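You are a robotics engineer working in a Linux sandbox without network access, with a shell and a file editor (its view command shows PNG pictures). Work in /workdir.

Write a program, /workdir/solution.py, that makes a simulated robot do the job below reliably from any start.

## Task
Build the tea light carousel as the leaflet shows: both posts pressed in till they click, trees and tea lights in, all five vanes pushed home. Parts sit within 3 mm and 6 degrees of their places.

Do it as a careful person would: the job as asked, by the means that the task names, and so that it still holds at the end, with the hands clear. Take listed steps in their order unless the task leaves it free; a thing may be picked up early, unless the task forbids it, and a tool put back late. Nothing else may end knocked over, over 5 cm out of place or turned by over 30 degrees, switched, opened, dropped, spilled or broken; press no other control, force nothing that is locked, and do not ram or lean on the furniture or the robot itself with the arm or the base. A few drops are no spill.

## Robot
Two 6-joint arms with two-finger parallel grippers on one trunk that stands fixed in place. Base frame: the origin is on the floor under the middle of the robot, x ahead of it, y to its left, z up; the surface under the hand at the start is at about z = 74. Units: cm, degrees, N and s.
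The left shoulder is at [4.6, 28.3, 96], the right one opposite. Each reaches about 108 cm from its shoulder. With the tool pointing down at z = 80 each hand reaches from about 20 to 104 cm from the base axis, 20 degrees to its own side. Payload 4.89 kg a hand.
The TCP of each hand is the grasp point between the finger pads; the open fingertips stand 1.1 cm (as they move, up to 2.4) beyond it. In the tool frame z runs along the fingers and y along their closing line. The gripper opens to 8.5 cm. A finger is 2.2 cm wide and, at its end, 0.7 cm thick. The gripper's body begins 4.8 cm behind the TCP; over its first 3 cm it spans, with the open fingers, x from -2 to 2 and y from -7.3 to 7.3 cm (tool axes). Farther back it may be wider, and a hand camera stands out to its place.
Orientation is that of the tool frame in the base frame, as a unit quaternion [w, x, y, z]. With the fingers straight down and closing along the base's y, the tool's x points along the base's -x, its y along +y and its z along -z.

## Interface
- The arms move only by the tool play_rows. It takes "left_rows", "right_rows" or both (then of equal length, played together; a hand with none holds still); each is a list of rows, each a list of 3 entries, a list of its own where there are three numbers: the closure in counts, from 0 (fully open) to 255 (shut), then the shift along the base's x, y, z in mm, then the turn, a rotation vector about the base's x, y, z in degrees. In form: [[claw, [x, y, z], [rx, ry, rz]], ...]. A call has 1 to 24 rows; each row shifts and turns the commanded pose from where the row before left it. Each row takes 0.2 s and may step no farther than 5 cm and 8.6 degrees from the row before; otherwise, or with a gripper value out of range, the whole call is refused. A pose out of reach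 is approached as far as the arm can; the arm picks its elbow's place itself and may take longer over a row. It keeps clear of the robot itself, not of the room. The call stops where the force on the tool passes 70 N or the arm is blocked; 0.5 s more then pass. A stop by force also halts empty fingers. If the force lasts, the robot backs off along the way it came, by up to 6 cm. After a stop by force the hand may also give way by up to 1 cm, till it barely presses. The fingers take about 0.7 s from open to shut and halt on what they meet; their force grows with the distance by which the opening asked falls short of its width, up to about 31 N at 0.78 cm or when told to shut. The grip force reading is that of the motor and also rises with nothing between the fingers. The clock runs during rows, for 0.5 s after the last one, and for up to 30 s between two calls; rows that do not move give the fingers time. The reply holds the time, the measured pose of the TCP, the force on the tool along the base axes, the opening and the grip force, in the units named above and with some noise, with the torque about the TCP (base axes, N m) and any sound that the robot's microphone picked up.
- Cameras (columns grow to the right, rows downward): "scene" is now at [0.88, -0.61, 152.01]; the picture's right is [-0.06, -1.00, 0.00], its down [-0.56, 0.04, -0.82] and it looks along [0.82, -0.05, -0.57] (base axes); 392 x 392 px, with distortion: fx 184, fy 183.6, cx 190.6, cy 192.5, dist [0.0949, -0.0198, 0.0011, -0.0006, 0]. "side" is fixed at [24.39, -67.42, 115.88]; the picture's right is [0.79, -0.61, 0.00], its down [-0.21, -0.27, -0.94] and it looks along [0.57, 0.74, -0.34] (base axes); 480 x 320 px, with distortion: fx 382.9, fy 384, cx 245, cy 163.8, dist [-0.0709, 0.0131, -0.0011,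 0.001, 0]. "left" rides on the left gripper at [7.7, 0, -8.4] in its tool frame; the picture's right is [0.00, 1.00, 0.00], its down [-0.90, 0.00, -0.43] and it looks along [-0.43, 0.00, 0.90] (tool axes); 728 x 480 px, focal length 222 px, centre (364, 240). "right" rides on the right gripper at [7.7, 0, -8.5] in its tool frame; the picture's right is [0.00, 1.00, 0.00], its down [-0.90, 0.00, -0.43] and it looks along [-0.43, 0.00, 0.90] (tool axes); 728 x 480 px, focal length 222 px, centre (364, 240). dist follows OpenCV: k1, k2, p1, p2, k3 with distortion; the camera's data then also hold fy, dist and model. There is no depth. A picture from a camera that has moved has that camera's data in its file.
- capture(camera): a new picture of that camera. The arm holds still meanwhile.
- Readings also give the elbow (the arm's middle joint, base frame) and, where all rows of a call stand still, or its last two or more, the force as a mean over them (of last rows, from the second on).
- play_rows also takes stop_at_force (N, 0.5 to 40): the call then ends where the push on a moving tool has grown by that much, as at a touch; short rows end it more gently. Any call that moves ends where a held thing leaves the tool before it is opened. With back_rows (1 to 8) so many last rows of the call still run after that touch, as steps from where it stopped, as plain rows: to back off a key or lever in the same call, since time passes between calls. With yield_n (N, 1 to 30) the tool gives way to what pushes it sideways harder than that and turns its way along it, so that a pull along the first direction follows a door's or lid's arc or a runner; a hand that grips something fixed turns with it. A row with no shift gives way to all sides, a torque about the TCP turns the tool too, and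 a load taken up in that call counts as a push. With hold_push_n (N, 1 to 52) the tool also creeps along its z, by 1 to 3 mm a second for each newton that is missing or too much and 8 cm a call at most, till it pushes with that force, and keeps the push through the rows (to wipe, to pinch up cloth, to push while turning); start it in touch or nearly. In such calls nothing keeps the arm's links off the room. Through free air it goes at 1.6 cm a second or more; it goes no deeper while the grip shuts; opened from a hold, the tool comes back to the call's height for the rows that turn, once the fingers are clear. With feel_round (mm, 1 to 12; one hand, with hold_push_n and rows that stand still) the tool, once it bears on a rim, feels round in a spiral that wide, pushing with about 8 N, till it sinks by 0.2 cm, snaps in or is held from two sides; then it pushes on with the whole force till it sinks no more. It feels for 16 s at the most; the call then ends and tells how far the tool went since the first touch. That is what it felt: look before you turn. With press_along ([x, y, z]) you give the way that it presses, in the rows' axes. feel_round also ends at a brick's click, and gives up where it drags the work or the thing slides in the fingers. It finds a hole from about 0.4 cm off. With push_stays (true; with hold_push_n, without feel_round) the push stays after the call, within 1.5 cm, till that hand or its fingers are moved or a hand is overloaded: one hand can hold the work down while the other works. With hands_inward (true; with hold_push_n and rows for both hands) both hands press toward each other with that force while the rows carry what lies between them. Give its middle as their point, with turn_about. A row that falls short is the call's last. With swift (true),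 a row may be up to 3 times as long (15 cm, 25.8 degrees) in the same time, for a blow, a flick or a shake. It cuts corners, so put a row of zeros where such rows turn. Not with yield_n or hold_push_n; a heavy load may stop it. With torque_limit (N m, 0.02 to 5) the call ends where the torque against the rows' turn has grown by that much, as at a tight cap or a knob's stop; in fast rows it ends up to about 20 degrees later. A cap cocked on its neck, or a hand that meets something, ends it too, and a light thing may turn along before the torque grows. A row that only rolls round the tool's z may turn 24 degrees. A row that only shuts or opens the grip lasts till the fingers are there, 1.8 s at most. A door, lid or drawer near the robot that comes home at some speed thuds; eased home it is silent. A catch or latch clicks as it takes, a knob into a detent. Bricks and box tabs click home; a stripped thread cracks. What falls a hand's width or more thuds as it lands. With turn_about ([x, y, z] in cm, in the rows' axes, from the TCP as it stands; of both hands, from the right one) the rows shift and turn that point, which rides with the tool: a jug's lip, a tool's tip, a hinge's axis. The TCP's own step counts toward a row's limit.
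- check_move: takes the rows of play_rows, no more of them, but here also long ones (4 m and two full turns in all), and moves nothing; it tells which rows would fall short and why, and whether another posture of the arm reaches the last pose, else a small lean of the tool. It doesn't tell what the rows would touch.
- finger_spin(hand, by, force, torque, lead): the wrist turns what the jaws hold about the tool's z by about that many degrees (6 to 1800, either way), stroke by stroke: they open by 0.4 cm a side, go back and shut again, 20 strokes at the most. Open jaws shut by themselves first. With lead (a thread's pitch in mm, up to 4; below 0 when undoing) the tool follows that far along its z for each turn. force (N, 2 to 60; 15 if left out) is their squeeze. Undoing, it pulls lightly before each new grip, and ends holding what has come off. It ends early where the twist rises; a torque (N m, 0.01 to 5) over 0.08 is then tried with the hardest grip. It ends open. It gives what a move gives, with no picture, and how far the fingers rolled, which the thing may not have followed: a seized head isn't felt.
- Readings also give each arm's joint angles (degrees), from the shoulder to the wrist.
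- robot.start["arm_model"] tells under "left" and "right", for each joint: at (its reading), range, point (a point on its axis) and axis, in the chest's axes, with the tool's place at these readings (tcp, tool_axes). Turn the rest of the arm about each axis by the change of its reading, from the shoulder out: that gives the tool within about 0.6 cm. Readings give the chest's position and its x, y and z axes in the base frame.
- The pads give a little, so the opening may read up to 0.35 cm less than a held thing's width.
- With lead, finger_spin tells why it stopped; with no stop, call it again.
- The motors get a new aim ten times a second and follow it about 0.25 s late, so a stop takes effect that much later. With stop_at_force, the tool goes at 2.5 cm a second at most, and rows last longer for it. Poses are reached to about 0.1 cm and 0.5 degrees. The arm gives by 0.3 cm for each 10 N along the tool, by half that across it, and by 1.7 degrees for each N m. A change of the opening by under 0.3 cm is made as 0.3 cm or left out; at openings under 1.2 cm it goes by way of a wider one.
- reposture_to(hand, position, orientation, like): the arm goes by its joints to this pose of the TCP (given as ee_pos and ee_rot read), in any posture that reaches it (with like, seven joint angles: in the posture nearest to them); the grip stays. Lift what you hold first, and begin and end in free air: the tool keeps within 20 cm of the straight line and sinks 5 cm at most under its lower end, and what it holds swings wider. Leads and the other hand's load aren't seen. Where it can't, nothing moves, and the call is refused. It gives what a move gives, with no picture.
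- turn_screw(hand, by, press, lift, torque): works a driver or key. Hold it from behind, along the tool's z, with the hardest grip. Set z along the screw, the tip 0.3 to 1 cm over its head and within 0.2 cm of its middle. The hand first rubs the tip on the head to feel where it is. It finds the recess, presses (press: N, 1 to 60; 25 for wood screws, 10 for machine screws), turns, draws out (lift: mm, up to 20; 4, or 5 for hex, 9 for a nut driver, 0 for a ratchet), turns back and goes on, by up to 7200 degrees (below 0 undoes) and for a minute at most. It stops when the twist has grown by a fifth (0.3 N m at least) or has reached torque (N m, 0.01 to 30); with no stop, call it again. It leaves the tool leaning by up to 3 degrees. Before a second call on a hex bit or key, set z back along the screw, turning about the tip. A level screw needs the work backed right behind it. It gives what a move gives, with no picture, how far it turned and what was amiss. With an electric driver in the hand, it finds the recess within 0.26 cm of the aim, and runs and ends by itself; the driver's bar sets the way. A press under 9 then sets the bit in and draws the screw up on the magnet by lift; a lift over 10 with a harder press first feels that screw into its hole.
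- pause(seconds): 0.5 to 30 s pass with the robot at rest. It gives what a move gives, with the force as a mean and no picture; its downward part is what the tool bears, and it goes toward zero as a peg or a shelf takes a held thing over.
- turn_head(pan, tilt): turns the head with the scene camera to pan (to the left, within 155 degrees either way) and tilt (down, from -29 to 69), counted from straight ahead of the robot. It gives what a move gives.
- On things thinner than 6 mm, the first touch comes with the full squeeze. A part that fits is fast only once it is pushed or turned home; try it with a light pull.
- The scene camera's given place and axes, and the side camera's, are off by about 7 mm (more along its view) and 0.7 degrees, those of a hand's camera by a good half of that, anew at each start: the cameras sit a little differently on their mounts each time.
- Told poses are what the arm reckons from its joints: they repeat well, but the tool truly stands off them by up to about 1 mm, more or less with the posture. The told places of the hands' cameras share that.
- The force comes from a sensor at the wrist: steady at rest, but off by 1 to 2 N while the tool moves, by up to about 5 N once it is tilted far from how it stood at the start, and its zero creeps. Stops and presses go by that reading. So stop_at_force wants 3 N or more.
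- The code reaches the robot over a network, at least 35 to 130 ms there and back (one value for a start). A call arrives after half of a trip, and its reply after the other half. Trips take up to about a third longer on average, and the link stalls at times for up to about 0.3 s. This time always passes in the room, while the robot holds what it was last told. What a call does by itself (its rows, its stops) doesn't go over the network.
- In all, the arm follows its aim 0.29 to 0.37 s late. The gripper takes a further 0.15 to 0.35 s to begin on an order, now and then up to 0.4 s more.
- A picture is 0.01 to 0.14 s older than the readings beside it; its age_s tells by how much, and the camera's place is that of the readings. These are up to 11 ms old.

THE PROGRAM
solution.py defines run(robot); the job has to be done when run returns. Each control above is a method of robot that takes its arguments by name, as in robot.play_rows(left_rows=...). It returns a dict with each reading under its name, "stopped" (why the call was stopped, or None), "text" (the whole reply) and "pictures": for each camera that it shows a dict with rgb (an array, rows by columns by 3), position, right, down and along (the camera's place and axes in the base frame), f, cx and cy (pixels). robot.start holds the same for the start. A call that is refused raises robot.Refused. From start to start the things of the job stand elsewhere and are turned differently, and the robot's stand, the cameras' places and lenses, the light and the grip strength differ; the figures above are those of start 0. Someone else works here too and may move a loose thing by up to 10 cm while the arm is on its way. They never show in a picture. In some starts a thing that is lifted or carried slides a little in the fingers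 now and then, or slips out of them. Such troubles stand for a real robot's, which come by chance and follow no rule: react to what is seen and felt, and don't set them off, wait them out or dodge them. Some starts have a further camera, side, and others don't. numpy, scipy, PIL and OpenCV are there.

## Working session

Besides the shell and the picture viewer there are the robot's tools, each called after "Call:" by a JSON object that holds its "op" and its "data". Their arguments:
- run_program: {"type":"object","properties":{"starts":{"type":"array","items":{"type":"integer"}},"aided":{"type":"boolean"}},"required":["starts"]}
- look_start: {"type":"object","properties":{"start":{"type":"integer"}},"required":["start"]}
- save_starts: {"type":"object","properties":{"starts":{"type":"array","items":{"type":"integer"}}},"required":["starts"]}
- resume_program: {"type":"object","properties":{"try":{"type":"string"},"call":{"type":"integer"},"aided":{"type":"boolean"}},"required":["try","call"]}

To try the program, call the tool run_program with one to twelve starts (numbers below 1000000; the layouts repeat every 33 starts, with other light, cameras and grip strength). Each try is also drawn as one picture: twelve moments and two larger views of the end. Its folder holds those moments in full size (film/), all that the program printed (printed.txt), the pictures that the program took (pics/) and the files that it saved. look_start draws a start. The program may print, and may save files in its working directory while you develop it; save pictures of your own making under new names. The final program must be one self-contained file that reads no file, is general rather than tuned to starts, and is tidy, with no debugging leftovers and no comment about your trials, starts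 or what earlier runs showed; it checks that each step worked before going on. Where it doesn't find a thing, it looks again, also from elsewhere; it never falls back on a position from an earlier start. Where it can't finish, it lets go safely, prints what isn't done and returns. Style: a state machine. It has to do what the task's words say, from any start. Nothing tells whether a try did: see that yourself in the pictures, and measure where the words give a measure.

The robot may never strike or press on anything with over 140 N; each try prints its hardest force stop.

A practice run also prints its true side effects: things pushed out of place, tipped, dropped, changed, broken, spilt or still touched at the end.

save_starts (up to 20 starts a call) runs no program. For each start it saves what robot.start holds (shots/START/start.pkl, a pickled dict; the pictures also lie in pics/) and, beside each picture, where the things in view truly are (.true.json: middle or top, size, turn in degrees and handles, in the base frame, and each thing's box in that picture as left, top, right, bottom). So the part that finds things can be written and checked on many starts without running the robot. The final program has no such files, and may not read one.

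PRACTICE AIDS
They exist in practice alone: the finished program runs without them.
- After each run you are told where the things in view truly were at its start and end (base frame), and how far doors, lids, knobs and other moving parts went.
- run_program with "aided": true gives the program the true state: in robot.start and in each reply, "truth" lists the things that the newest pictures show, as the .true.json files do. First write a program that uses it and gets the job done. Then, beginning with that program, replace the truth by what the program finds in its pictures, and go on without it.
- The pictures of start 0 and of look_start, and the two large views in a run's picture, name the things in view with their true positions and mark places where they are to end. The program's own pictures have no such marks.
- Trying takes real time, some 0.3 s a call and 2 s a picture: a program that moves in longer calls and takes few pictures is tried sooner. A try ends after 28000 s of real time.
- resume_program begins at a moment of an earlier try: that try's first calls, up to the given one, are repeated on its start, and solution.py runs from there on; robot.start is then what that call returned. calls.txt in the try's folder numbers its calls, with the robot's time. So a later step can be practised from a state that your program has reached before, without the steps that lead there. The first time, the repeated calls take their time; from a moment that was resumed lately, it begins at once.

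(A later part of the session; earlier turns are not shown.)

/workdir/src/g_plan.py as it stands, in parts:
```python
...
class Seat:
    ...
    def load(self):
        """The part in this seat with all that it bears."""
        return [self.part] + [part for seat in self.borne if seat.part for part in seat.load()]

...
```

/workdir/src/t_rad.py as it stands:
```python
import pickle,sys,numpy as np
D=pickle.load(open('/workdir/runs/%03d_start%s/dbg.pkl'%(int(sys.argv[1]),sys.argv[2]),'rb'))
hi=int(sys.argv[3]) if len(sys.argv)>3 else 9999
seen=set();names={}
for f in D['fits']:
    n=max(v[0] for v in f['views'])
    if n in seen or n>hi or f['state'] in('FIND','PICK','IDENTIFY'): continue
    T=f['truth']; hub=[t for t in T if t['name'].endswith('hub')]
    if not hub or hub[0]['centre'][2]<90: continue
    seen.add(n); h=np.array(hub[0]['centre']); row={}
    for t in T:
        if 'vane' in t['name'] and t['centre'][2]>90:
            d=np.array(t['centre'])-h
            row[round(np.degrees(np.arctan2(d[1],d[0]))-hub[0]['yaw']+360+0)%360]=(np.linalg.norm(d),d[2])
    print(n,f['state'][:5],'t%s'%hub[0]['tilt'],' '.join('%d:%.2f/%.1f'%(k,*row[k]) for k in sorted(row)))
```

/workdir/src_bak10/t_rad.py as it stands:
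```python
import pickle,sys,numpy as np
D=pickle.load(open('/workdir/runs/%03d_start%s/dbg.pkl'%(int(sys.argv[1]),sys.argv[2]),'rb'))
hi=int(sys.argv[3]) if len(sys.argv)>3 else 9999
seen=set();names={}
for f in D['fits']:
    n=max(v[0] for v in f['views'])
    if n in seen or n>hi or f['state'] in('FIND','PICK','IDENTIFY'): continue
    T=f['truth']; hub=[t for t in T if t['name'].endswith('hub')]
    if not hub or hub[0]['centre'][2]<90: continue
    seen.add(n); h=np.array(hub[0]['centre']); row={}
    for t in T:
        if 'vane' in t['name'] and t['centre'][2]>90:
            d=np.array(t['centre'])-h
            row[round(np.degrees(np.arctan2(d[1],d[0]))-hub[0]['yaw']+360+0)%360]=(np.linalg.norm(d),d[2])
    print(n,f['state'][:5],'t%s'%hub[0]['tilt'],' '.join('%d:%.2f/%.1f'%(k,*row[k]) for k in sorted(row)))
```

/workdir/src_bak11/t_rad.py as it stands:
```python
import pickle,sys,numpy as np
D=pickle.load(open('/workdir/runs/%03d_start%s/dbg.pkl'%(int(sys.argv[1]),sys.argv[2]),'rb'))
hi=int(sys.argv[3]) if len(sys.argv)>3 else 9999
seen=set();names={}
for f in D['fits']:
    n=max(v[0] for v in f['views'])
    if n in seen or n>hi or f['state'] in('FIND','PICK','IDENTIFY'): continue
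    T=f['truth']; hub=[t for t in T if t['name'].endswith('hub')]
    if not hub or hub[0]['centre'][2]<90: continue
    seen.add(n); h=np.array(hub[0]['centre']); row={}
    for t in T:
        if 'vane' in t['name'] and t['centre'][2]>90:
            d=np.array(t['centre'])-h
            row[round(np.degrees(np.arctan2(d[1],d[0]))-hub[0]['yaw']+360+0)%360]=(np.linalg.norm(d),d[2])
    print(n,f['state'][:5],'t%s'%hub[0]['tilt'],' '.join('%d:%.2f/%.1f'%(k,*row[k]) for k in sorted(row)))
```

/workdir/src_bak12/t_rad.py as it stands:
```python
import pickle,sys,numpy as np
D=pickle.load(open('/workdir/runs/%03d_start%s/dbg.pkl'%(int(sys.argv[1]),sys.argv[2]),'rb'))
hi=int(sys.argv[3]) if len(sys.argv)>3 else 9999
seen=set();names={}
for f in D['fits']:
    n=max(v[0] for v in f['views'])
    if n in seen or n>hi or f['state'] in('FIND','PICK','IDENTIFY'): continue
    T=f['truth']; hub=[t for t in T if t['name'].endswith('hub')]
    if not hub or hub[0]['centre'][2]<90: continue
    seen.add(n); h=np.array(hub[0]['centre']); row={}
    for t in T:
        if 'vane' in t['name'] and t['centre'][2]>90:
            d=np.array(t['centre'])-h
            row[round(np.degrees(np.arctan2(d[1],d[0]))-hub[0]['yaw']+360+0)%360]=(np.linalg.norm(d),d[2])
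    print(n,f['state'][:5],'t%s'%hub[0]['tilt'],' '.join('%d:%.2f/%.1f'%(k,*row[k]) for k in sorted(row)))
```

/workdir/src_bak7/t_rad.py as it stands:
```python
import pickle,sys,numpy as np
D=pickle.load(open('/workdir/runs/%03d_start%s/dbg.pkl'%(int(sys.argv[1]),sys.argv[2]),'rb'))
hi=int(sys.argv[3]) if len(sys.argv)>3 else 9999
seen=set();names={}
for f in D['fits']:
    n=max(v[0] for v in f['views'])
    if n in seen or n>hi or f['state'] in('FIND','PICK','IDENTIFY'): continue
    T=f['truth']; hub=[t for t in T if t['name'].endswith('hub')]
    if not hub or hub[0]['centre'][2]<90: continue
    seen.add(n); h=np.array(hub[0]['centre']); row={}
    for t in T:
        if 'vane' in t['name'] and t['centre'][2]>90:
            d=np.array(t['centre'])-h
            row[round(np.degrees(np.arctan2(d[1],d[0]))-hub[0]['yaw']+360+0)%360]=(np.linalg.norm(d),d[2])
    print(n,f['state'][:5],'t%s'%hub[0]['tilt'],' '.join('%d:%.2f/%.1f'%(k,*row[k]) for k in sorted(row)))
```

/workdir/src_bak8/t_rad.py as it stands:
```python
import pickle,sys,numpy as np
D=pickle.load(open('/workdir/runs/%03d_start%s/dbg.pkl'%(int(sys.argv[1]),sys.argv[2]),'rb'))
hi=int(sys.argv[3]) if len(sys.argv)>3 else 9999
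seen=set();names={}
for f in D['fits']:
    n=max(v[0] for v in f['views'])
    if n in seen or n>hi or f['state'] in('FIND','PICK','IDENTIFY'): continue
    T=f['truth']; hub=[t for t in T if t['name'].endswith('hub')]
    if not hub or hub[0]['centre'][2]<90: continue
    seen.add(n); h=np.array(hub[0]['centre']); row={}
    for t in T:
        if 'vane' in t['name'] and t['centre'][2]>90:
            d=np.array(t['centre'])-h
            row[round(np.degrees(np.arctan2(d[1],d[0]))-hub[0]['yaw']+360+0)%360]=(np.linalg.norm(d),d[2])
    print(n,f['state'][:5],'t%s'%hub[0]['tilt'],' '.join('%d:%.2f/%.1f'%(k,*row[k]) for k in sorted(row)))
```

View /workdir/v/o.png

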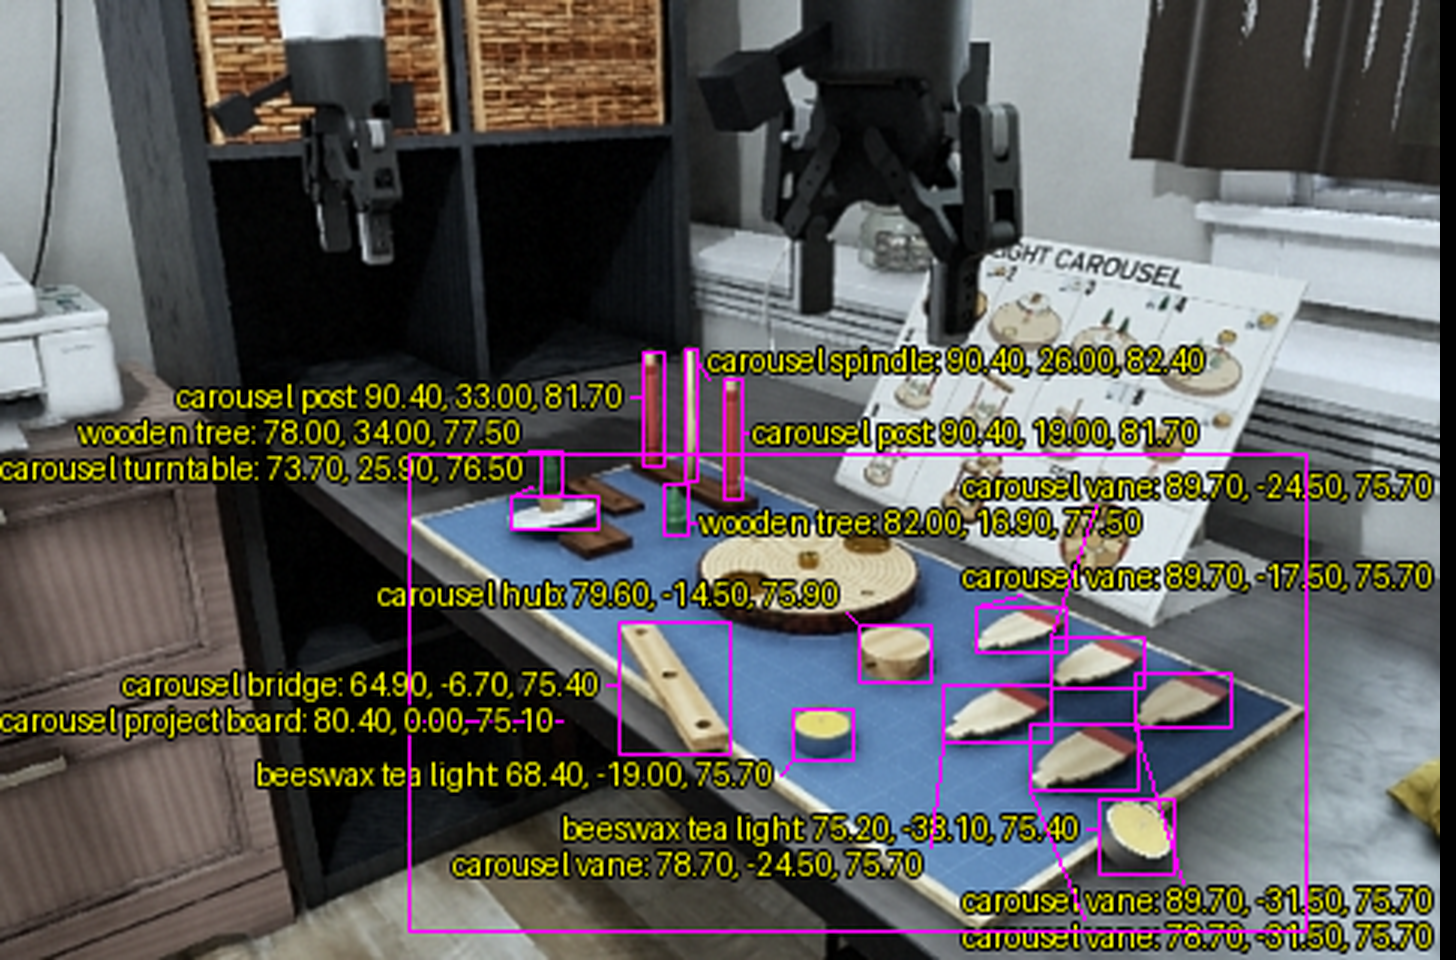

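```bash
cd /workdir/src; cat > t_off.py <<'EOF'
import sys,pickle,numpy as np
np.set_printoptions(suppress=True,precision=1,linewidth=220)
for f in sys.argv[1:]:
    D=pickle.load(open('/workdir/runs/%s/dbg.pkl'%f,'rb')); print(f); last=None; out=[]
    for F in D['fits']:
        T=F['truth']; g=lambda k:[t for t in T if t['name'].endswith(k)]
        if not g('hub') or g('hub')[0]['centre'][2]<93 or g('hub')[0]['centre'][2]>93.6 or len(g('post'))<2: continue
        c=np.mean([t['centre'][:2] for t in g('post')],0); o=lambda k:(np.array(g(k)[0]['centre'][:2])-c) if g(k) else np.full(2,np.nan)
        nv=sum(t['centre'][2]>92 and np.linalg.norm(np.array(t['centre'][:2])-c)<6.5 for t in g('vane'))
        s='v%d hub%s t%s sp%s br%s tt%s t%s'%(nv,o('hub'),g('hub')[0]['tilt'],o('spindle'),o('bridge'),o('turntable'),g('turntable')[0]['tilt'] if g('turntable') else '')
        if nv>=4 and (s,F['state'])!=last: print('  ',F['views'][-1][0],F['state'],s)
        last=(s,F['state'])
EOF
python3 t_off.py 060_start64 060_start132 060_start137 060_start141 059_start36 059_start100 | cut -c1-130
```

```text
060_start64
   675 CHECK v4 hub[-0.1  0.2] t4 sp[-0.1  0.1] br[0. 0.] tt[0. 0.] t0
   679 AIM v4 hub[-0.1  0.2] t4 sp[-0.1  0.1] br[0. 0.] tt[0. 0.] t0
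   684 FIND v4 hub[-0.1  0.2] t4 sp[-0.1  0.1] br[0. 0.] tt[0. 0.] t0
   686 PICK v4 hub[-0.1  0.2] t4 sp[-0.1  0.1] br[0. 0.] tt[0. 0.] t0
   690 PICK v4 hub[-0.1  0.2] t5 sp[-0.1  0.1] br[0. 0.] tt[0. 0.] t0
   693 ALIGN v4 hub[-0.1  0.2] t5 sp[-0.1  0.1] br[0. 0.] tt[0. 0.] t0
   717 CHECK v5 hub[-0.1 -0.1] t0 sp[0. 0.] br[-0.1  0. ] tt[0. 0.] t0
   722 INSPECT v5 hub[-0.1 -0.1] t0 sp[0. 0.] br[-0.1  0. ] tt[0. 0.] t0
   753 GAUGE v5 hub[-0.3 -0.3] t2 sp[-0.1 -0.1] br[-0.1 -0.1] tt[0. 0.] t0
060_start132
   550 CHECK v4 hub[0.1 0.3] t5 sp[0.1 0.1] br[0.1 0.1] tt[0. 0.] t0
   554 AIM v4 hub[0.1 0.3] t5 sp[0.1 0.1] br[0.1 0.1] tt[0. 0.] t0
   558 FIND v4 hub[0.1 0.3] t5 sp[0.1 0.1] br[0.1 0.1] tt[0. 0.] t0
   560 PICK v4 hub[0.1 0.3] t5 sp[0.1 0.1] br[0.1 0.1] tt[0. 0.] t0
   564 PICK v4 hub[0.1 0.2] t5 sp[0.1 0.1] br[0.1 0.1] tt[0. 0.] t0
   567 ALIGN v4 hub[0.1 0.2] t5 sp[0.1 0.1] br[0.1 0.1] tt[0. 0.] t0
   591 CHECK v5 hub[-0.1 -0.1] t0 sp[0. 0.] br[0.  0.1] tt[0. 0.] t0
   595 INSPECT v5 hub[-0.1 -0.1] t0 sp[0. 0.] br[0.  0.1] tt[0. 0.] t0
060_start137
   592 CHECK v4 hub[-0.1  0.3] t5 sp[-0.1  0.1] br[0.  0.1] tt[0. 0.] t0
   597 AIM v4 hub[-0.1  0.3] t5 sp[-0.1  0.1] br[0.  0.1] tt[0. 0.] t0
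   601 FIND v4 hub[-0.1  0.3] t5 sp[-0.1  0.1] br[0.  0.1] tt[0. 0.] t0
   603 PICK v4 hub[-0.1  0.3] t5 sp[-0.1  0.1] br[0.  0.1] tt[0. 0.] t0
   610 ALIGN v4 hub[-0.1  0.3] t5 sp[-0.1  0.1] br[0.  0.1] tt[0. 0.] t0
   632 CHECK v5 hub[-0.1  0. ] t0 sp[0. 0.] br[-0.1  0.1] tt[0. 0.] t0
   636 INSPECT v5 hub[-0.1  0. ] t0 sp[0. 0.] br[-0.1  0.1] tt[0. 0.] t0
   666 GAUGE v5 hub[ 0.3 -0.3] t2 sp[ 0.1 -0.1] br[0.1 0. ] tt[0. 0.] t0
   693 GAUGE v5 hub[-0.1 -0.3] t1 sp[-0.1 -0.1] br[0. 0.] tt[0. 0.] t0
060_start141
   672 CHECK v4 hub[-0.1  0.2] t5 sp[0.  0.1] br[0. 0.] tt[0. 0.] t0
   676 AIM v4 hub[-0.1  0.2] t5 sp[0.  0.1] br[0. 0.] tt[0. 0.] t0
   680 FIND v4 hub[-0.1  0.2] t5 sp[0.  0.1] br[0. 0.] tt[0. 0.] t0
   682 PICK v4 hub[-0.1  0.2] t5 sp[0.  0.1] br[0. 0.] tt[0. 0.] t0
   689 ALIGN v4 hub[-0.1  0.2] t5 sp[0.  0.1] br[0. 0.] tt[0. 0.] t0
   711 CHECK v5 hub[0. 0.] t0 sp[ 0.  -0.1] br[0. 0.] tt[0. 0.] t0
   715 INSPECT v5 hub[0. 0.] t0 sp[ 0.  -0.1] br[0. 0.] tt[0. 0.] t0
   745 GAUGE v5 hub[ 0.2 -0.3] t1 sp[ 0.1 -0.1] br[ 0.1 -0.1] tt[0. 0.] t0
   769 GAUGE v5 hub[-0.1 -0.3] t1 sp[-0.1 -0.1] br[ 0.  -0.1] tt[0. 0.] t0
059_start36
   635 CHECK v4 hub[-0.1  0.3] t5 sp[-0.1  0.1] br[0.  0.1] tt[0. 0.] t0
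   639 AIM v4 hub[-0.1  0.3] t5 sp[-0.1  0.1] br[0.  0.1] tt[0. 0.] t0
   644 FIND v4 hub[-0.1  0.3] t5 sp[-0.1  0.1] br[0.  0.1] tt[0. 0.] t0
   646 PICK v4 hub[-0.1  0.3] t5 sp[-0.1  0.1] br[0.  0.1] tt[0. 0.] t0
   653 ALIGN v4 hub[-0.1  0.3] t5 sp[-0.1  0.1] br[0.  0.1] tt[0. 0.] t0
   677 CHECK v5 hub[ 0.  -0.1] t0 sp[0. 0.] br[-0.1  0. ] tt[0. 0.] t0
   681 INSPECT v5 hub[ 0.  -0.1] t0 sp[0. 0.] br[-0.1  0. ] tt[0. 0.] t0
   714 GAUGE v5 hub[-0.2 -0.3] t1 sp[ 0.  -0.1] br[-0.1 -0.1] tt[0. 0.] t0
059_start100
   595 AIM_ANEW v4 hub[0.  0.1] t5 sp[0. 0.] br[0.1 0. ] tt[0. 0.] t0
   631 CHECK v4 hub[0.  0.2] t5 sp[0.  0.1] br[0.1 0.1] tt[0. 0.] t0
   635 GAUGE v4 hub[0.  0.2] t5 sp[0.  0.1] br[0.1 0.1] tt[0. 0.] t0
   639 AIM v4 hub[0.  0.2] t5 sp[0.  0.1] br[0.1 0.1] tt[0. 0.] t0
   643 FIND v4 hub[0.  0.2] t5 sp[0.  0.1] br[0.1 0.1] tt[0. 0.] t0
   645 PICK v4 hub[0.  0.2] t5 sp[0.  0.1] br[0.1 0.1] tt[0. 0.] t0
   653 ALIGN v4 hub[0.  0.2] t5 sp[0.  0.1] br[0.1 0.1] tt[0. 0.] t0
   676 CHECK v5 hub[0. 0.] t0 sp[0.1 0. ] br[0. 0.] tt[0.1 0. ] t0
   681 INSPECT v5 hub[0. 0.] t0 sp[0.1 0. ] br[0. 0.] tt[0.1 0. ] t0
   711 GAUGE v5 hub[-0.2  0.1] t1 sp[-0.1  0.1] br[0. 0.] tt[0.1 0. ] t0
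   738 GAUGE v5 hub[-0.2 -0.3] t2 sp[-0.1 -0.1] br[ 0.  -0.1] tt[0.1 0. ] t0
   760 GAUGE v5 hub[ 0.2 -0.3] t1 sp[ 0.1 -0.1] br[ 0.  -0.1] tt[0. 0.] t0
   781 GAUGE v5 hub[0.3 0.1] t2 sp[0.1 0. ] br[0.1 0. ] tt[0. 0.] t0
   803 GAUGE v5 hub[0.3 0.2] t2 sp[0.1 0.1] br[0.1 0.1] tt[0. 0.] t0
```

```bash
cd /workdir/src; cat > t_off2.py <<'EOF'
import sys,pickle,glob,numpy as np
np.set_printoptions(suppress=True,precision=2,linewidth=220)
E=[]
for f in sorted(glob.glob('/workdir/runs/0[56][069]_start*/dbg.pkl')):
    D=pickle.load(open(f,'rb')); G={}
    for F in D['fits']:
        if F['state'] in('GAUGE','INSPECT'): G.setdefault(F['views'][-1][0],[]).append(F)
    for n,Fs in G.items():
        h=[F for F in Fs if F['members'][0][0]=='hub']; b=[F for F in Fs if F['members'][0][0]=='base']
        T=Fs[0]['truth']; g=lambda k:[t for t in T if t['name'].endswith(k)]
        if not h or not b or not g('hub') or len(g('post'))<2 or sum(t['centre'][2]>92 for t in g('vane'))<5: continue
        true=np.array(g('hub')[0]['centre'][:2])-np.mean([t['centre'][:2] for t in g('post')],0)
        est=(h[-1]['pose']@[0,0,1,1])[:2]-b[-1]['pose'][:2,3]; E.append(est-true)
        print(f.split('/')[-2],n,Fs[0]['state'],'true',true,'%.2f'%np.linalg.norm(true),'est',est,'%.2f'%np.linalg.norm(est),'sb %.2f'%b[-1]['support'])
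print(np.mean(E,0),np.std(E,0))
EOF
python3 t_off2.py; python3 t_rad.py 59 100 | tail -6;  python3 t_rad.py 60 137 | tail -4; python3 t_rad.py 60 141 | tail -4; grep -n "CHOOSE" /workdir/runs/060_start64/log.txt | tail -3
```

```text
056_start35 1055 INSPECT true [-0.3  0. ] 0.30 est [-0.26 -0.  ] 0.26 sb 0.69
056_start35 1088 GAUGE true [ 0.2 -0.2] 0.28 est [ 0.14 -0.19] 0.23 sb 0.57
056_start35 1113 GAUGE true [-0.2 -0.3] 0.36 est [-0.22 -0.25] 0.33 sb 0.68
056_start35 1138 GAUGE true [0.2 0.1] 0.22 est [0.15 0.17] 0.22 sb 0.69
056_start37 717 INSPECT true [-0.3  0.2] 0.36 est [-0.27  0.27] 0.39 sb 0.72
056_start39 656 INSPECT true [-0.1 -0.1] 0.14 est [-0.03 -0.05] 0.06 sb 0.78
056_start57 736 INSPECT true [0. 0.] 0.00 est [-0.01 -0.01] 0.01 sb 0.78
056_start57 763 GAUGE true [-0.2 -0.3] 0.36 est [-0.2  -0.28] 0.35 sb 0.75
059_start100 685 INSPECT true [0. 0.] 0.00 est [-0.05 -0.03] 0.06 sb 0.77
059_start100 711 GAUGE true [-0.2  0.1] 0.22 est [-0.21  0.14] 0.25 sb 0.72
059_start100 738 GAUGE true [-0.2 -0.3] 0.36 est [-0.23 -0.24] 0.33 sb 0.72
059_start100 760 GAUGE true [ 0.2 -0.3] 0.36 est [ 0.13 -0.25] 0.28 sb 0.74
059_start100 781 GAUGE true [0.3 0.1] 0.32 est [0.26 0.11] 0.28 sb 0.72
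059_start100 803 GAUGE true [0.3 0.2] 0.36 est [0.18 0.22] 0.29 sb 0.69
059_start110 716 INSPECT true [ 0.   -0.15] 0.15 est [ 0.04 -0.09] 0.10 sb 0.64
059_start121 623 INSPECT true [ 0.  -0.2] 0.20 est [-0.02 -0.12] 0.13 sb 0.72
059_start121 650 GAUGE true [-0.2 -0.3] 0.36 est [-0.17 -0.26] 0.32 sb 0.71
059_start121 670 GAUGE true [ 0.  -0.3] 0.30 est [-0.04 -0.25] 0.25 sb 0.73
059_start121 693 GAUGE true [ 0.2 -0.3] 0.36 est [ 0.18 -0.27] 0.33 sb 0.71
059_start122 621 INSPECT true [ 0.  -0.1] 0.10 est [ 0.07 -0.07] 0.10 sb 0.77
059_start122 649 GAUGE true [-0.3 -0.3] 0.42 est [-0.12 -0.22] 0.26 sb 0.65
059_start122 676 GAUGE true [0.2 0.1] 0.22 est [0.27 0.1 ] 0.28 sb 0.67
059_start36 685 INSPECT true [ 0.  -0.1] 0.10 est [-0.02 -0.13] 0.13 sb 0.76
059_start36 714 GAUGE true [-0.2 -0.3] 0.36 est [-0.14 -0.27] 0.31 sb 0.72
060_start132 599 INSPECT true [-0.1 -0.1] 0.14 est [-0.1  -0.08] 0.13 sb 0.67
060_start137 640 INSPECT true [-0.1  0. ] 0.10 est [ 0.01 -0.04] 0.04 sb 0.67
060_start137 666 GAUGE true [ 0.3 -0.3] 0.42 est [ 0.29 -0.19] 0.35 sb 0.61
060_start137 693 GAUGE true [-0.1 -0.3] 0.32 est [-0.1  -0.27] 0.28 sb 0.63
060_start141 719 INSPECT true [0. 0.] 0.00 est [ 0.01 -0.13] 0.13 sb 0.62
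060_start141 745 GAUGE true [ 0.2 -0.3] 0.36 est [ 0.18 -0.29] 0.35 sb 0.69
060_start141 769 GAUGE true [-0.1 -0.3] 0.32 est [-0.14 -0.28] 0.31 sb 0.70
060_start142 606 INSPECT true [-0.1  0. ] 0.10 est [ 0.01 -0.  ] 0.01 sb 0.74
060_start151 655 INSPECT true [0. 0.] 0.00 est [ 0.1  -0.07] 0.12 sb 0.71
060_start64 726 INSPECT true [-0.1 -0.1] 0.14 est [-0.01 -0.05] 0.05 sb 0.74
060_start64 753 GAUGE true [-0.3 -0.3] 0.42 est [-0.24 -0.25] 0.35 sb 0.64
[0.01 0.02] [0.06 0.05]
685 INSPE t0 71:5.46/-0.2 143:5.42/-0.2 217:5.54/-0.1 286:5.54/-0.2 359:5.53/-0.3
711 GAUGE t1 70:5.39/-0.3 143:5.30/-0.1 216:5.28/0.0 287:5.56/-0.2 359:5.56/-0.4
738 GAUGE t2 70:5.52/-0.4 143:5.41/-0.3 216:5.38/-0.2 289:5.38/0.0 359:5.61/-0.3
760 GAUGE t1 71:5.63/-0.2 143:5.52/-0.4 215:5.42/-0.3 288:5.35/-0.1 359:5.48/-0.1
781 GAUGE t2 71:5.37/0.0 142:5.53/-0.2 214:5.44/-0.3 287:5.43/-0.3 359:5.38/-0.1
803 GAUGE t2 70:5.37/-0.1 142:5.33/-0.1 215:5.40/-0.3 288:5.42/-0.3 359:5.45/-0.2
636 INSPE t0 71:5.45/-0.3 144:5.30/-0.2 217:5.35/-0.1 287:5.50/-0.2 359:5.61/-0.3
640 INSPE t0 71:5.45/-0.3 144:5.30/-0.2 217:5.35/-0.1 287:5.50/-0.2 359:5.61/-0.3
666 GAUGE t2 0:5.42/0.0 70:5.47/-0.1 142:5.31/-0.3 216:5.32/-0.3 287:5.47/-0.2
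693 GAUGE t1 70:5.48/-0.3 142:5.41/-0.3 215:5.35/-0.2 287:5.38/-0.1 358:5.44/-0.1
715 INSPE t0 70:5.41/-0.2 143:5.32/-0.1 215:5.49/-0.3 287:5.56/-0.3 359:5.51/-0.2
719 INSPE t0 70:5.41/-0.2 143:5.32/-0.1 215:5.49/-0.3 287:5.56/-0.3 359:5.51/-0.2
745 GAUGE t1 71:5.41/-0.3 144:5.38/-0.3 216:5.58/-0.2 287:5.38/-0.1 359:5.44/-0.2
769 GAUGE t1 71:5.41/-0.3 143:5.32/-0.2 216:5.36/0.0 288:5.47/-0.1 359:5.52/-0.3
666:#675 CHOOSE sim1334 real3166
709:#717 CHOOSE sim1419 real3449
732:#726 CHOOSE sim1446 real3515
```

```bash
cd /workdir/src; wc -l *.py | tail -40; cat mk.sh; grep -n "def \|^class " h_job.py
```

```text
    63 t_plan.py
    13 t_push.py
    28 t_r31.py
    13 t_rack.py
    15 t_rad.py
     7 t_reach.py
    18 t_route.py
    22 t_route2.py
    13 t_short.py
    12 t_shove.py
     8 t_sup.py
    21 t_survey.py
    28 t_sw.py
    24 t_tab.py
    15 t_tilt.py
     5 t_v2.py
    15 t_v3.py
    19 t_v4.py
     9 t_v5.py
     7 t_vane.py
    14 t_vane2.py
     7 t_x.py
    14 t_yaw.py
    28 x10.py
    31 x11.py
    34 x12.py
    38 x13.py
    19 x2.py
    29 x3.py
    27 x4.py
    33 x5.py
    10 x6.py
    15 x7.py
    33 x8.py
    16 x9.py
    42 x_lib.py
    50 x_lib2.py
   133 x_lib3.py
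   101 z_debug.py
  4484 total
cd /workdir/src; cat {a_head,b_shapes,c_view,d_find,e_room,f_arm,g_plan,h_job}.py > ../solution.py
if [ "$1" != final ]; then cat z_debug.py >> ../solution.py; [ -n "$1" ] && sed -i "s/^RESUME = None/RESUME = ('$1', $2)/" ../solution.py; fi
python3 -m py_compile ../solution.py && wc -l ../solution.py
31:class State(Enum):
63:class Job:
66:    def __init__(self, robot):
77:    def run(self, state=State.FIND_BOARD):
81:    def step(self, state):
95:    def use(self, arm):
101:    def loose(self, kind=None):
105:    def can_grip(self, part):
108:    def forget(self, part):
111:    def refit(self, seat, parts, views, prior, spins=(0,), sigmas=WIDE, least=RECOGNISED):
120:    def locate(self, seat, views):
133:    def level_hub(self, share=1.0):
138:    def locate_bearer(self, seat, views):
145:    def measure_seat(self):
156:    def look_at(self, part, farther=0.0):
160:    def reach_round(self, grasp):
171:    def weigh_up_grip(self, view):
189:    def tool_at(self, gap):
193:    def shortfall(self):
205:    def aim_tab(self, by):
212:    def present_tab(self, off):
221:    def step_tab(self, inward, across=0 * UP):
227:    def load_on_tab(self):
233:    def let_go(self):
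241:    def pushes_on(self, seat):
246:    def get_ready(self, pushes):
256:    def sits_home(self, seat, views):
267:    def verify(self, seat):
286:    def gauge_vanes(self):
312:    def find_board(self):
326:    def survey(self):
340:    def identify(self):
372:    def spot_base(self, votes):
381:    def follow_base(self, votes):
394:    def calibrate(self):
413:    def choose(self):
443:    def plan_for(self, seats):
456:    def plan_a_detour(self, part, seats):
471:    def plan_to_turn(self, wanted):
479:    def aim(self):
488:    def find(self):
502:    def shove(self):
522:    def pick(self):
558:    def transport(self):
571:    def align(self):
586:    def insert(self):
619:    def press(self):
626:    def find_slot(self):
648:    def dart(self):
664:    def ease_in(self):
682:    def withdraw(self):
691:    def aim_anew(self):
697:    def turn_hub(self):
719:    def release(self):
726:    def check(self):
740:    def press_on_top(self):
752:    def push_home(self):
768:    def gauge(self):
777:    def inspect(self):
792:    def recover(self):
812:    def after_drop(self):
821:    def finish(self):
836:def run(robot):
```

```bash
cd /workdir/src; sed -n 1,330p h_job.py
```

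```text
# --------------------------------------------------------------------------- the job

MAX_SETBACKS = 10          # in a row, without a further part going home
MAX_PUSHES = 7             # on one vane
MAX_STEPS, MAX_BINDS = 50, 8    # of a vane's tab on its way into the slot
TAB_STEP = 0.125
OVERVIEWS = ((55, 32, 106), (62, 20, 112), (50, 42, 112))
SURVEY_SPOTS = ((-18, 38), (-2, 33), (-2, 17), (-18, 20), (-18, 3), (-2, 2))
SURVEY_SHIFTS = ((0, 0, 30), (5, 6, 27), (-5, -4, 27))
SEARCH_ORDER = ("turntable", "bridge", "hub", "vane", "tree", "light", "post", "spindle")
PLAY = {"base": ((0.4, 0.4, 0.1), 0.03, 3.0), "turntable": (0.1, 0.5, 10.0),
        "spindle": (0.02, 0.3, 0.1), "hub": ((0.35, 0.35, 0.1), 3.0, 10.0)}
SLIPS = [frame(turn([0, angle, 0]), (x, 0, z)) for angle in (0, -10, 10) for x in (0, -0.6, 0.6) for z in (0, -0.6, 0.6)]
PEG_NUDGES = 0.13 * np.array(sorted(((i + j / 2, 0.87 * j) for i in range(-5, 6) for j in range(-2, 3)),
                                    key=lambda nudge: np.hypot(nudge[0] / 2.3 - 0.03, nudge[1]))[:23])
TAB_SWEEPS = ((0.05, -0.02, 0.0), (0.02, -0.04, 0.0), (0.3, -0.03, -0.45), (0.3, 0.12, -0.45), (0.45, -0.18, -0.45))    # top, aside, bottom
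DART_AIMS = (0.04, -0.08, 0.2, -0.2, 0.34)    # over the middle of the slot
DART_PATH = ((0.0, 0.0), (0.17, 0.0), (0.33, 0.0), (0.5, 0.35), (0.65, 0.8), (0.75, 1.25))    # depth, share of the hub's lean taken out
HUB_LEAN = 5.5             # the most that the hub leans in its play
DELICATE = ("light", "vane")                  # parts that bear only a very light push
SHORTFALLS = {"tree": 0.35, "post": 0.45}     # a part that stops farther than this from its seat has missed it; else 0.3
LEAD_IN = 0.25             # the gap from which a part is felt into its seat
SLOT_BEARING = -58.0       # where the next slot is turned to
HANDY_BEARING = -90.0      # the middle of the right arm's range round the hub
LAST_BEARINGS = (-18.0, -90.0, -162.0)    # where the leaflet shows vanes


class State(Enum):
    FIND_BOARD = auto()    # take a first look over the table
    SURVEY = auto()        # take pictures of the whole board
    IDENTIFY = auto()      # find the base and the loose parts in them
    CALIBRATE = auto()     # find out how the cameras sit on the hands
    CHOOSE = auto()        # settle on the next part, its seat, the arm and the grasp
    AIM = auto()           # measure where the seat is
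    FIND = auto()          # measure where the part is
    SHOVE = auto()         # slide a part that cannot be gripped into the open
    PICK = auto()          # grip the part and lift it
    TRANSPORT = auto()     # take it to just before its seat
    ALIGN = auto()         # line it up by a picture of both
    INSERT = auto()        # feel it into the seat
    PRESS = auto()         # press a post in till it clicks
    FIND_SLOT = auto()     # slide a vane's tab over the hub till it sinks into the slot
    DART = auto()          # put the last vane's tab into its slot and right the hub, in one move
    EASE_IN = auto()       # push the tab on, giving way wherever it binds
    WITHDRAW = auto()      # draw it back for another try
    AIM_ANEW = auto()      # measure the hub again, which a touch turns
    TURN_HUB = auto()      # turn the hub by the held vane, and push that home
    RELEASE = auto()       # let go and draw back
    PRESS_ON_TOP = auto()  # press a post that the grip could not
    CHECK = auto()         # see whether the part sits in its place
    PUSH_HOME = auto()     # push in a vane that the fitting of later ones has jolted
    GAUGE = auto()         # measure how far the vanes stand out of their slots
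    INSPECT = auto()       # see whether all parts still do
    AFTER_DROP = auto()    # draw the empty fingers back from a part that has slipped out
    RECOVER = auto()       # get ready for a fresh look after a setback
    FINISH = auto()        # let go, get the hands out of the way and report
    DONE = auto()


class Job:
    """The state machine; each state is the method of its name, which gives the next state."""

    def __init__(self, robot):
        self.robot, self.room = robot, Room()
        self.arms = [Arm(robot, hand, self.room) for hand in HANDS]
        self.seats = leaflet()
        self.base, self.hub = self.seats[0], self.seats[-1].bearer
        self.part = self.seat = self.plan = self.spin = self.aimed = self.unloaded = None
        self.views = []
        self.calibrated = False
        self.setbacks = self.misses = self.record = 0

    def run(self, state=State.FIND_BOARD):
        while state is not State.DONE:
            state = self.step(state)

    def step(self, state):
        try:
            return getattr(self, state.name.lower())()
        except (Setback, self.robot.Refused, np.linalg.LinAlgError) as setback:
            print(f"{state.name}: {setback}")
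            self.setbacks += 1
            if isinstance(setback, Dropped):
                self.arm.held = None
            if self.setbacks > MAX_SETBACKS + 2:
                return State.DONE if state is State.FINISH else State.FINISH
            return State.AFTER_DROP if isinstance(setback, Dropped) else State.RECOVER

    # ----------------------------------------------------------------------- helpers

    def use(self, arm):
        """Makes arm the working one, with the other out of its way."""
        if arm is not self.arm:
            self.arm.park()
            self.arm = arm

    def loose(self, kind=None):
        built = self.base.load()
        return [part for part in self.room.parts if part not in built and kind in (None, part.kind)]

    def can_grip(self, part):
        return bool(cheapest(Plan(arm, part) for arm in self.arms))

    def forget(self, part):
        self.room.parts = self.room.others(part)

    def refit(self, seat, parts, views, prior, spins=(0,), sigmas=WIDE, least=RECOGNISED):
        """Fits some parts as one with a seat's part, whose load moves along; gives the share of their edges that are seen."""
        pose = seat.part.pose
        shape = Group([Thing(part.kind, inverse(pose) @ part.pose) for part in parts])
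        pose, support = best_fit(shape, [pose @ yawed(angle) for angle in spins], views, prior, sigmas, self.room.others(*parts))
        if support > least:
            seat.move(pose)
        return support

    def locate(self, seat, views):
        """Measures where a part that bears others is; tells whether it was seen."""
        parts, play = seat.body(), leeway(*PLAY[seat.kind])
        if seat is not self.hub:
            return self.refit(seat, parts, views, play) > RECOGNISED
        support = self.refit(seat, parts, views, play, range(-36, 36, 12), least=GLIMPSED)
        if 1 < len(parts) <= len(seat.borne):
            if support < 0.55:    # it may have spun farther
                support = max(support, self.refit(seat, parts, views, play, range(36, 324, 12), least=max(support + 0.05, GLIMPSED)))
            if support > RECOGNISED:
                self.refit(seat, [seat.part], views, leeway(0.15, 1.5, 0.7), sigmas=WIDE[2:])
        return support > RECOGNISED

    def level_hub(self, share=1.0):
        """Takes the hub, which leans in its play, to be that much nearer to upright."""
        pose = self.hub.part.pose
        self.hub.move(blend(pose, yawed(heading(pose[:3, 0]), (*self.base.part.pose[:2, 3], pose[2, 3])), share))

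    def locate_bearer(self, seat, views):
        """Measures the base and what bears a seat, unless that is the spindle, hidden under the hub."""
        seen = self.locate(self.base, views)
        if seat.bearer is self.base or (seat.kind == "hub" and seat.part):
            return seen
        return self.locate(seat.bearer, views)

    def measure_seat(self):
        """Takes a close look at the seat's mouth and notes where its bearer is; tells whether that was seen."""
        arm, seat = self.arm, self.seat
        spots = carry(seat.drawn(seat.depth), [(-POST_SPAN, 0, 0), (POST_SPAN, 0, 0)] if seat.kind == "bridge" else [(0, 0, 0)])
        views = arm.look(spots, 17.0, skip=seat.bearer.body(), slant=55.0 if seat.kind in ("hub", "vane") else 38.0)
        if arm.held:
            arm.held.pose = arm.pose @ arm.in_hand
        seen = self.locate_bearer(seat, views)
        self.aimed = seat.bearer.part.pose
        return seen

    def look_at(self, part, farther=0.0):
        slant = 55.0 if part.kind in ("post", "spindle", "hub") else 38.0
        return self.arm.look(part.middle[None], 12.5 + 0.9 * np.linalg.norm(part.half) + farther, skip=[part], slant=slant)

    def reach_round(self, grasp):
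        """Takes the open fingers to a grasp; tells whether they got near enough to it."""
        arm = self.arm
        if arm.feel(grasp, 0.4, 6.0):
            return True
        if 0.3 < apart(arm.pose, grasp)[0] < 0.9:    # a finger has landed on something beside the part
            arm.play([backed(arm.pose, 0.2)])
            arm.grip(HOLDS[self.part.kind].width + 0.2)
            arm.feel(grasp, 0.15, 6.0)
        return apart(arm.pose, grasp)[0] < (0.6 if self.room.bump_cost(grasp) else 0.3)

    def weigh_up_grip(self, view):
        """Measures how the held part sits between the pads: as it was gripped, unless the picture clearly says otherwise."""
        arm = self.arm
        pads = backed(view.tool, 0.7 - fingertip(arm.width))
        in_pads = inverse(pads) @ view.tool @ arm.as_gripped
        shape, others = Group([Thing(self.part.kind, in_pads)]), self.room.others(self.part)
        pose, support = fit(shape, pads, [view], leeway((0.04, 0.02, 0.03), (0.3, 0.25), 0.3, pads), FINE, others)
        for shift, tip, starts, margin in ((0.12, 3.0, SLIPS[:1], 0.05), (0.25, 8.0, SLIPS, 0.12)):
            if support < CERTAIN + 0.05 or (self.misses and len(starts) == 1):
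                prior = leeway((shift, 0.02, shift), (tip / 8, tip), tip / 8, pads)
                fits = (fit(shape, pads, [view], prior, WIDE[1:], others, pads @ slip) for slip in starts)
                slipped, backing = max(fits, key=lambda result: result[1])
                if backing > max(support + margin, RECOGNISED):
                    pose, support = slipped, backing
                    arm.as_gripped = inverse(view.tool) @ pose @ in_pads
        arm.in_hand = inverse(view.tool) @ pose @ in_pads if support > 0.3 else arm.as_gripped
        self.part.pose = view.tool @ arm.in_hand

    def tool_at(self, gap):
        """The tool's pose that puts the held part that far before its seat."""
        return self.seat.drawn(gap) @ self.spin @ inverse(self.arm.in_hand)

    def shortfall(self):
        """How far the held part still is from its seat."""
        arm, seat = self.arm, self.seat
        self.part.pose, goal = arm.pose @ arm.in_hand, seat.goal
        if seat.kind == "tree" and seat.bearer:    # the turntable tips under the push
            turntable = seat.bearer.part
            tip = np.concatenate([0.015 * UP, unit(np.cross(UP, (goal - turntable.pose)[:3, 3]))])
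            tipped = [nudged(turntable.pose, angle * tip) for angle in (0, 4, 8)]
            pose, support = best_fit(turntable.shape, tipped, [arm.picture()], leeway(0.07, 2.0), WIDE[2:], self.room.others(turntable))
            goal = (pose if support > 0.55 else tipped[-1]) @ seat.place
        return seat.way_out @ (self.part.pose - goal)[:3, 3]

    def aim_tab(self, by):
        """Aims the held vane's tab off by that much, taking the vane to have tipped between the pads."""
        _, sideways, upward = by @ self.seat.goal[:3, :3]
        grip = frame(None, (VANE_GRIP, 0, 0))
        change = frame(turn([0, -np.degrees(upward / VANE_GRIP), 0]), (0, -sideways, 0))
        self.arm.in_hand = self.arm.in_hand @ grip @ change @ inverse(grip)

    def present_tab(self, off):
        """Brings the held vane's tab to just before its slot, aimed off by that much; tells whether it met nothing."""
        arm = self.arm
        self.aim_tab(off)
        hover, lead_in = (self.tool_at(self.seat.depth + gap) for gap in (HOVER, LEAD_IN))
        free = arm.arrive(line(arm.aim, hover, 0.5) + line(hover, lead_in, 0.4), touch=4.0)
        self.unloaded = arm.force
        return free

    def step_tab(self, inward, across=0 * UP):
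        """Moves the held vane's tab by one small step along its slot and across it."""
        gap = self.seat.way_out @ (self.arm.aim @ self.arm.in_hand - self.seat.goal)[:3, 3]
        self.aim_tab(across)
        self.arm.play([self.tool_at(gap - inward)], still=2)

    def load_on_tab(self):
        """The force with which the hub pushes the held vane back, and the one across the slot."""
        force = self.arm.force - self.unloaded
        push = force @ self.seat.way_out
        return push, force - push * self.seat.way_out

    def let_go(self):
        """Opens the fingers a little and draws them back."""
        arm = self.arm
        arm.held = None
        arm.relax()
        arm.grip(max(arm.width, HOLDS[self.part.kind].width) + SLACK)
        arm.slide(backed(arm.aim, APPROACH))

    def pushes_on(self, seat):
        """Each arm's best push on the outer end of a post or a vane."""
        end = (VANE_LENGTH + 3, 0, 0) if seat.kind == "vane" else (POST_LENGTH + 3) * UP
        return [Push(arm, seat.part, carry(seat.part.pose, end), -3 * seat.way_out, seat.kind == "vane") for arm in self.arms]

    def get_ready(self, pushes):
        """Takes the shut fingers to the start of the easiest of some pushes, and gives that."""
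        for push in sorted(pushes, key=lambda push: push.cost + (push.arm is not self.arm)):
            if np.isfinite(push.cost):
                self.use(push.arm)
                self.arm.grip(0)
                if self.arm.travel(push.tool):
                    return push
        raise Setback(f"the {pushes[0].part.kind} cannot be reached for a push")

    def sits_home(self, seat, views):
        """Looks for a seat's part near its place. Gives whether it is there, and its pose unless it was not seen."""
        part, others = seat.part, self.room.others(seat.part)
        play = leeway((0.1, 0.1, 0.005), 0.05) if seat.kind == "light" else leeway(0.06, 1.5)
        pose, support = fit(part.shape, seat.rest, views, play, WIDE[2:], others)
        if not seat.home or support < 0.5:
            elsewhere, backing = settle(part.kind, part.pose, views, others)
            if backing > support + 0.07:
                pose, support = elsewhere, backing
        return support > RECOGNISED and seat.holds(pose), pose if support > RECOGNISED else None

    def verify(self, seat):
        """Takes a close look at a seat's part, and tells whether it is home. If not, it is noted as loose or lost."""
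        part = seat.part
        for farther in (0.0, 5.0):
            views = self.look_at(part, farther)
            self.locate_bearer(seat, views)
            home, pose = self.sits_home(seat, views)
            if home:
                seat.home, part.pose = True, seat.rest if seat.tight else pose
                return True
        seat.home = False
        if pose is None:
            self.forget(part)
        else:
            part.pose = pose
        if pose is None or seat.kind != "vane" or seat.misfit(pose)[0] > SLOT_DEPTH:
            seat.vacate()
        return False

    def gauge_vanes(self):
        """Looks at the hub from above, and notes which of the fitted vanes stand out of their slots."""
        hub, others = self.hub.part, self.room.others
        views = self.arm.look(hub.middle[None], 21.0, skip=self.hub.load(), slant=30.0)
        supports = {seat: 0.0 for seat in self.hub.borne if seat.part}
        for seat in supports:
            seat.part.pose = seat.rest
        self.locate(self.base, views)
        seen = self.locate(self.hub, views)
        for _ in range(2):
            for seat in supports:
                guesses = [shifted(seat.rest, out * seat.way_out) for out in (0.0, 0.5, 1.0)]
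                prior = leeway((0.3, 0.1, 0.1), (2.0, 1.5), 1.0, seat.rest)
                seat.part.pose, supports[seat] = best_fit(seat.part.shape, guesses, views, prior, WIDE[2:], others(seat.part))
            hub.pose = fit(hub.shape, hub.pose, views, leeway(0.15, 0.05), WIDE[2:], others(hub))[0]
        if not seen and max(supports.values(), default=0.0) <= 0.55 and not self.verify(self.hub):
            return
        for seat, support in supports.items():
            allowed = min(0.13 + 0.03 * seat.pushes, 0.22) if len(supports) == len(self.hub.borne) else 0.35
            seat.home = support > 0.55 and seat.standout < allowed
        for seat, support in supports.items():
            if support <= 0.55:
                self.verify(seat)

    # ----------------------------------------------------------------------- finding things

    def find_board(self):
        self.views = []
        for arm in self.arms:
            arm.park()
        for arm in self.arms:
            self.use(arm)
            places = np.roll(OVERVIEWS, -self.setbacks, 0) * [1, arm.side, 1]
            views = arm.picture_from([frame(tool_turn(0, 10), place) for place in places])
            arm.eye.balance(views)
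            self.views += views
        if not self.room.find_board(self.views):
            raise Setback("the board was not found")
        return State.SURVEY

    def survey(self):
        self.views = []
        dx, dy, height = SURVEY_SHIFTS[self.setbacks % len(SURVEY_SHIFTS)]
        for arm in sorted(self.arms, key=lambda arm: arm is not self.arm):
            self.use(arm)
```

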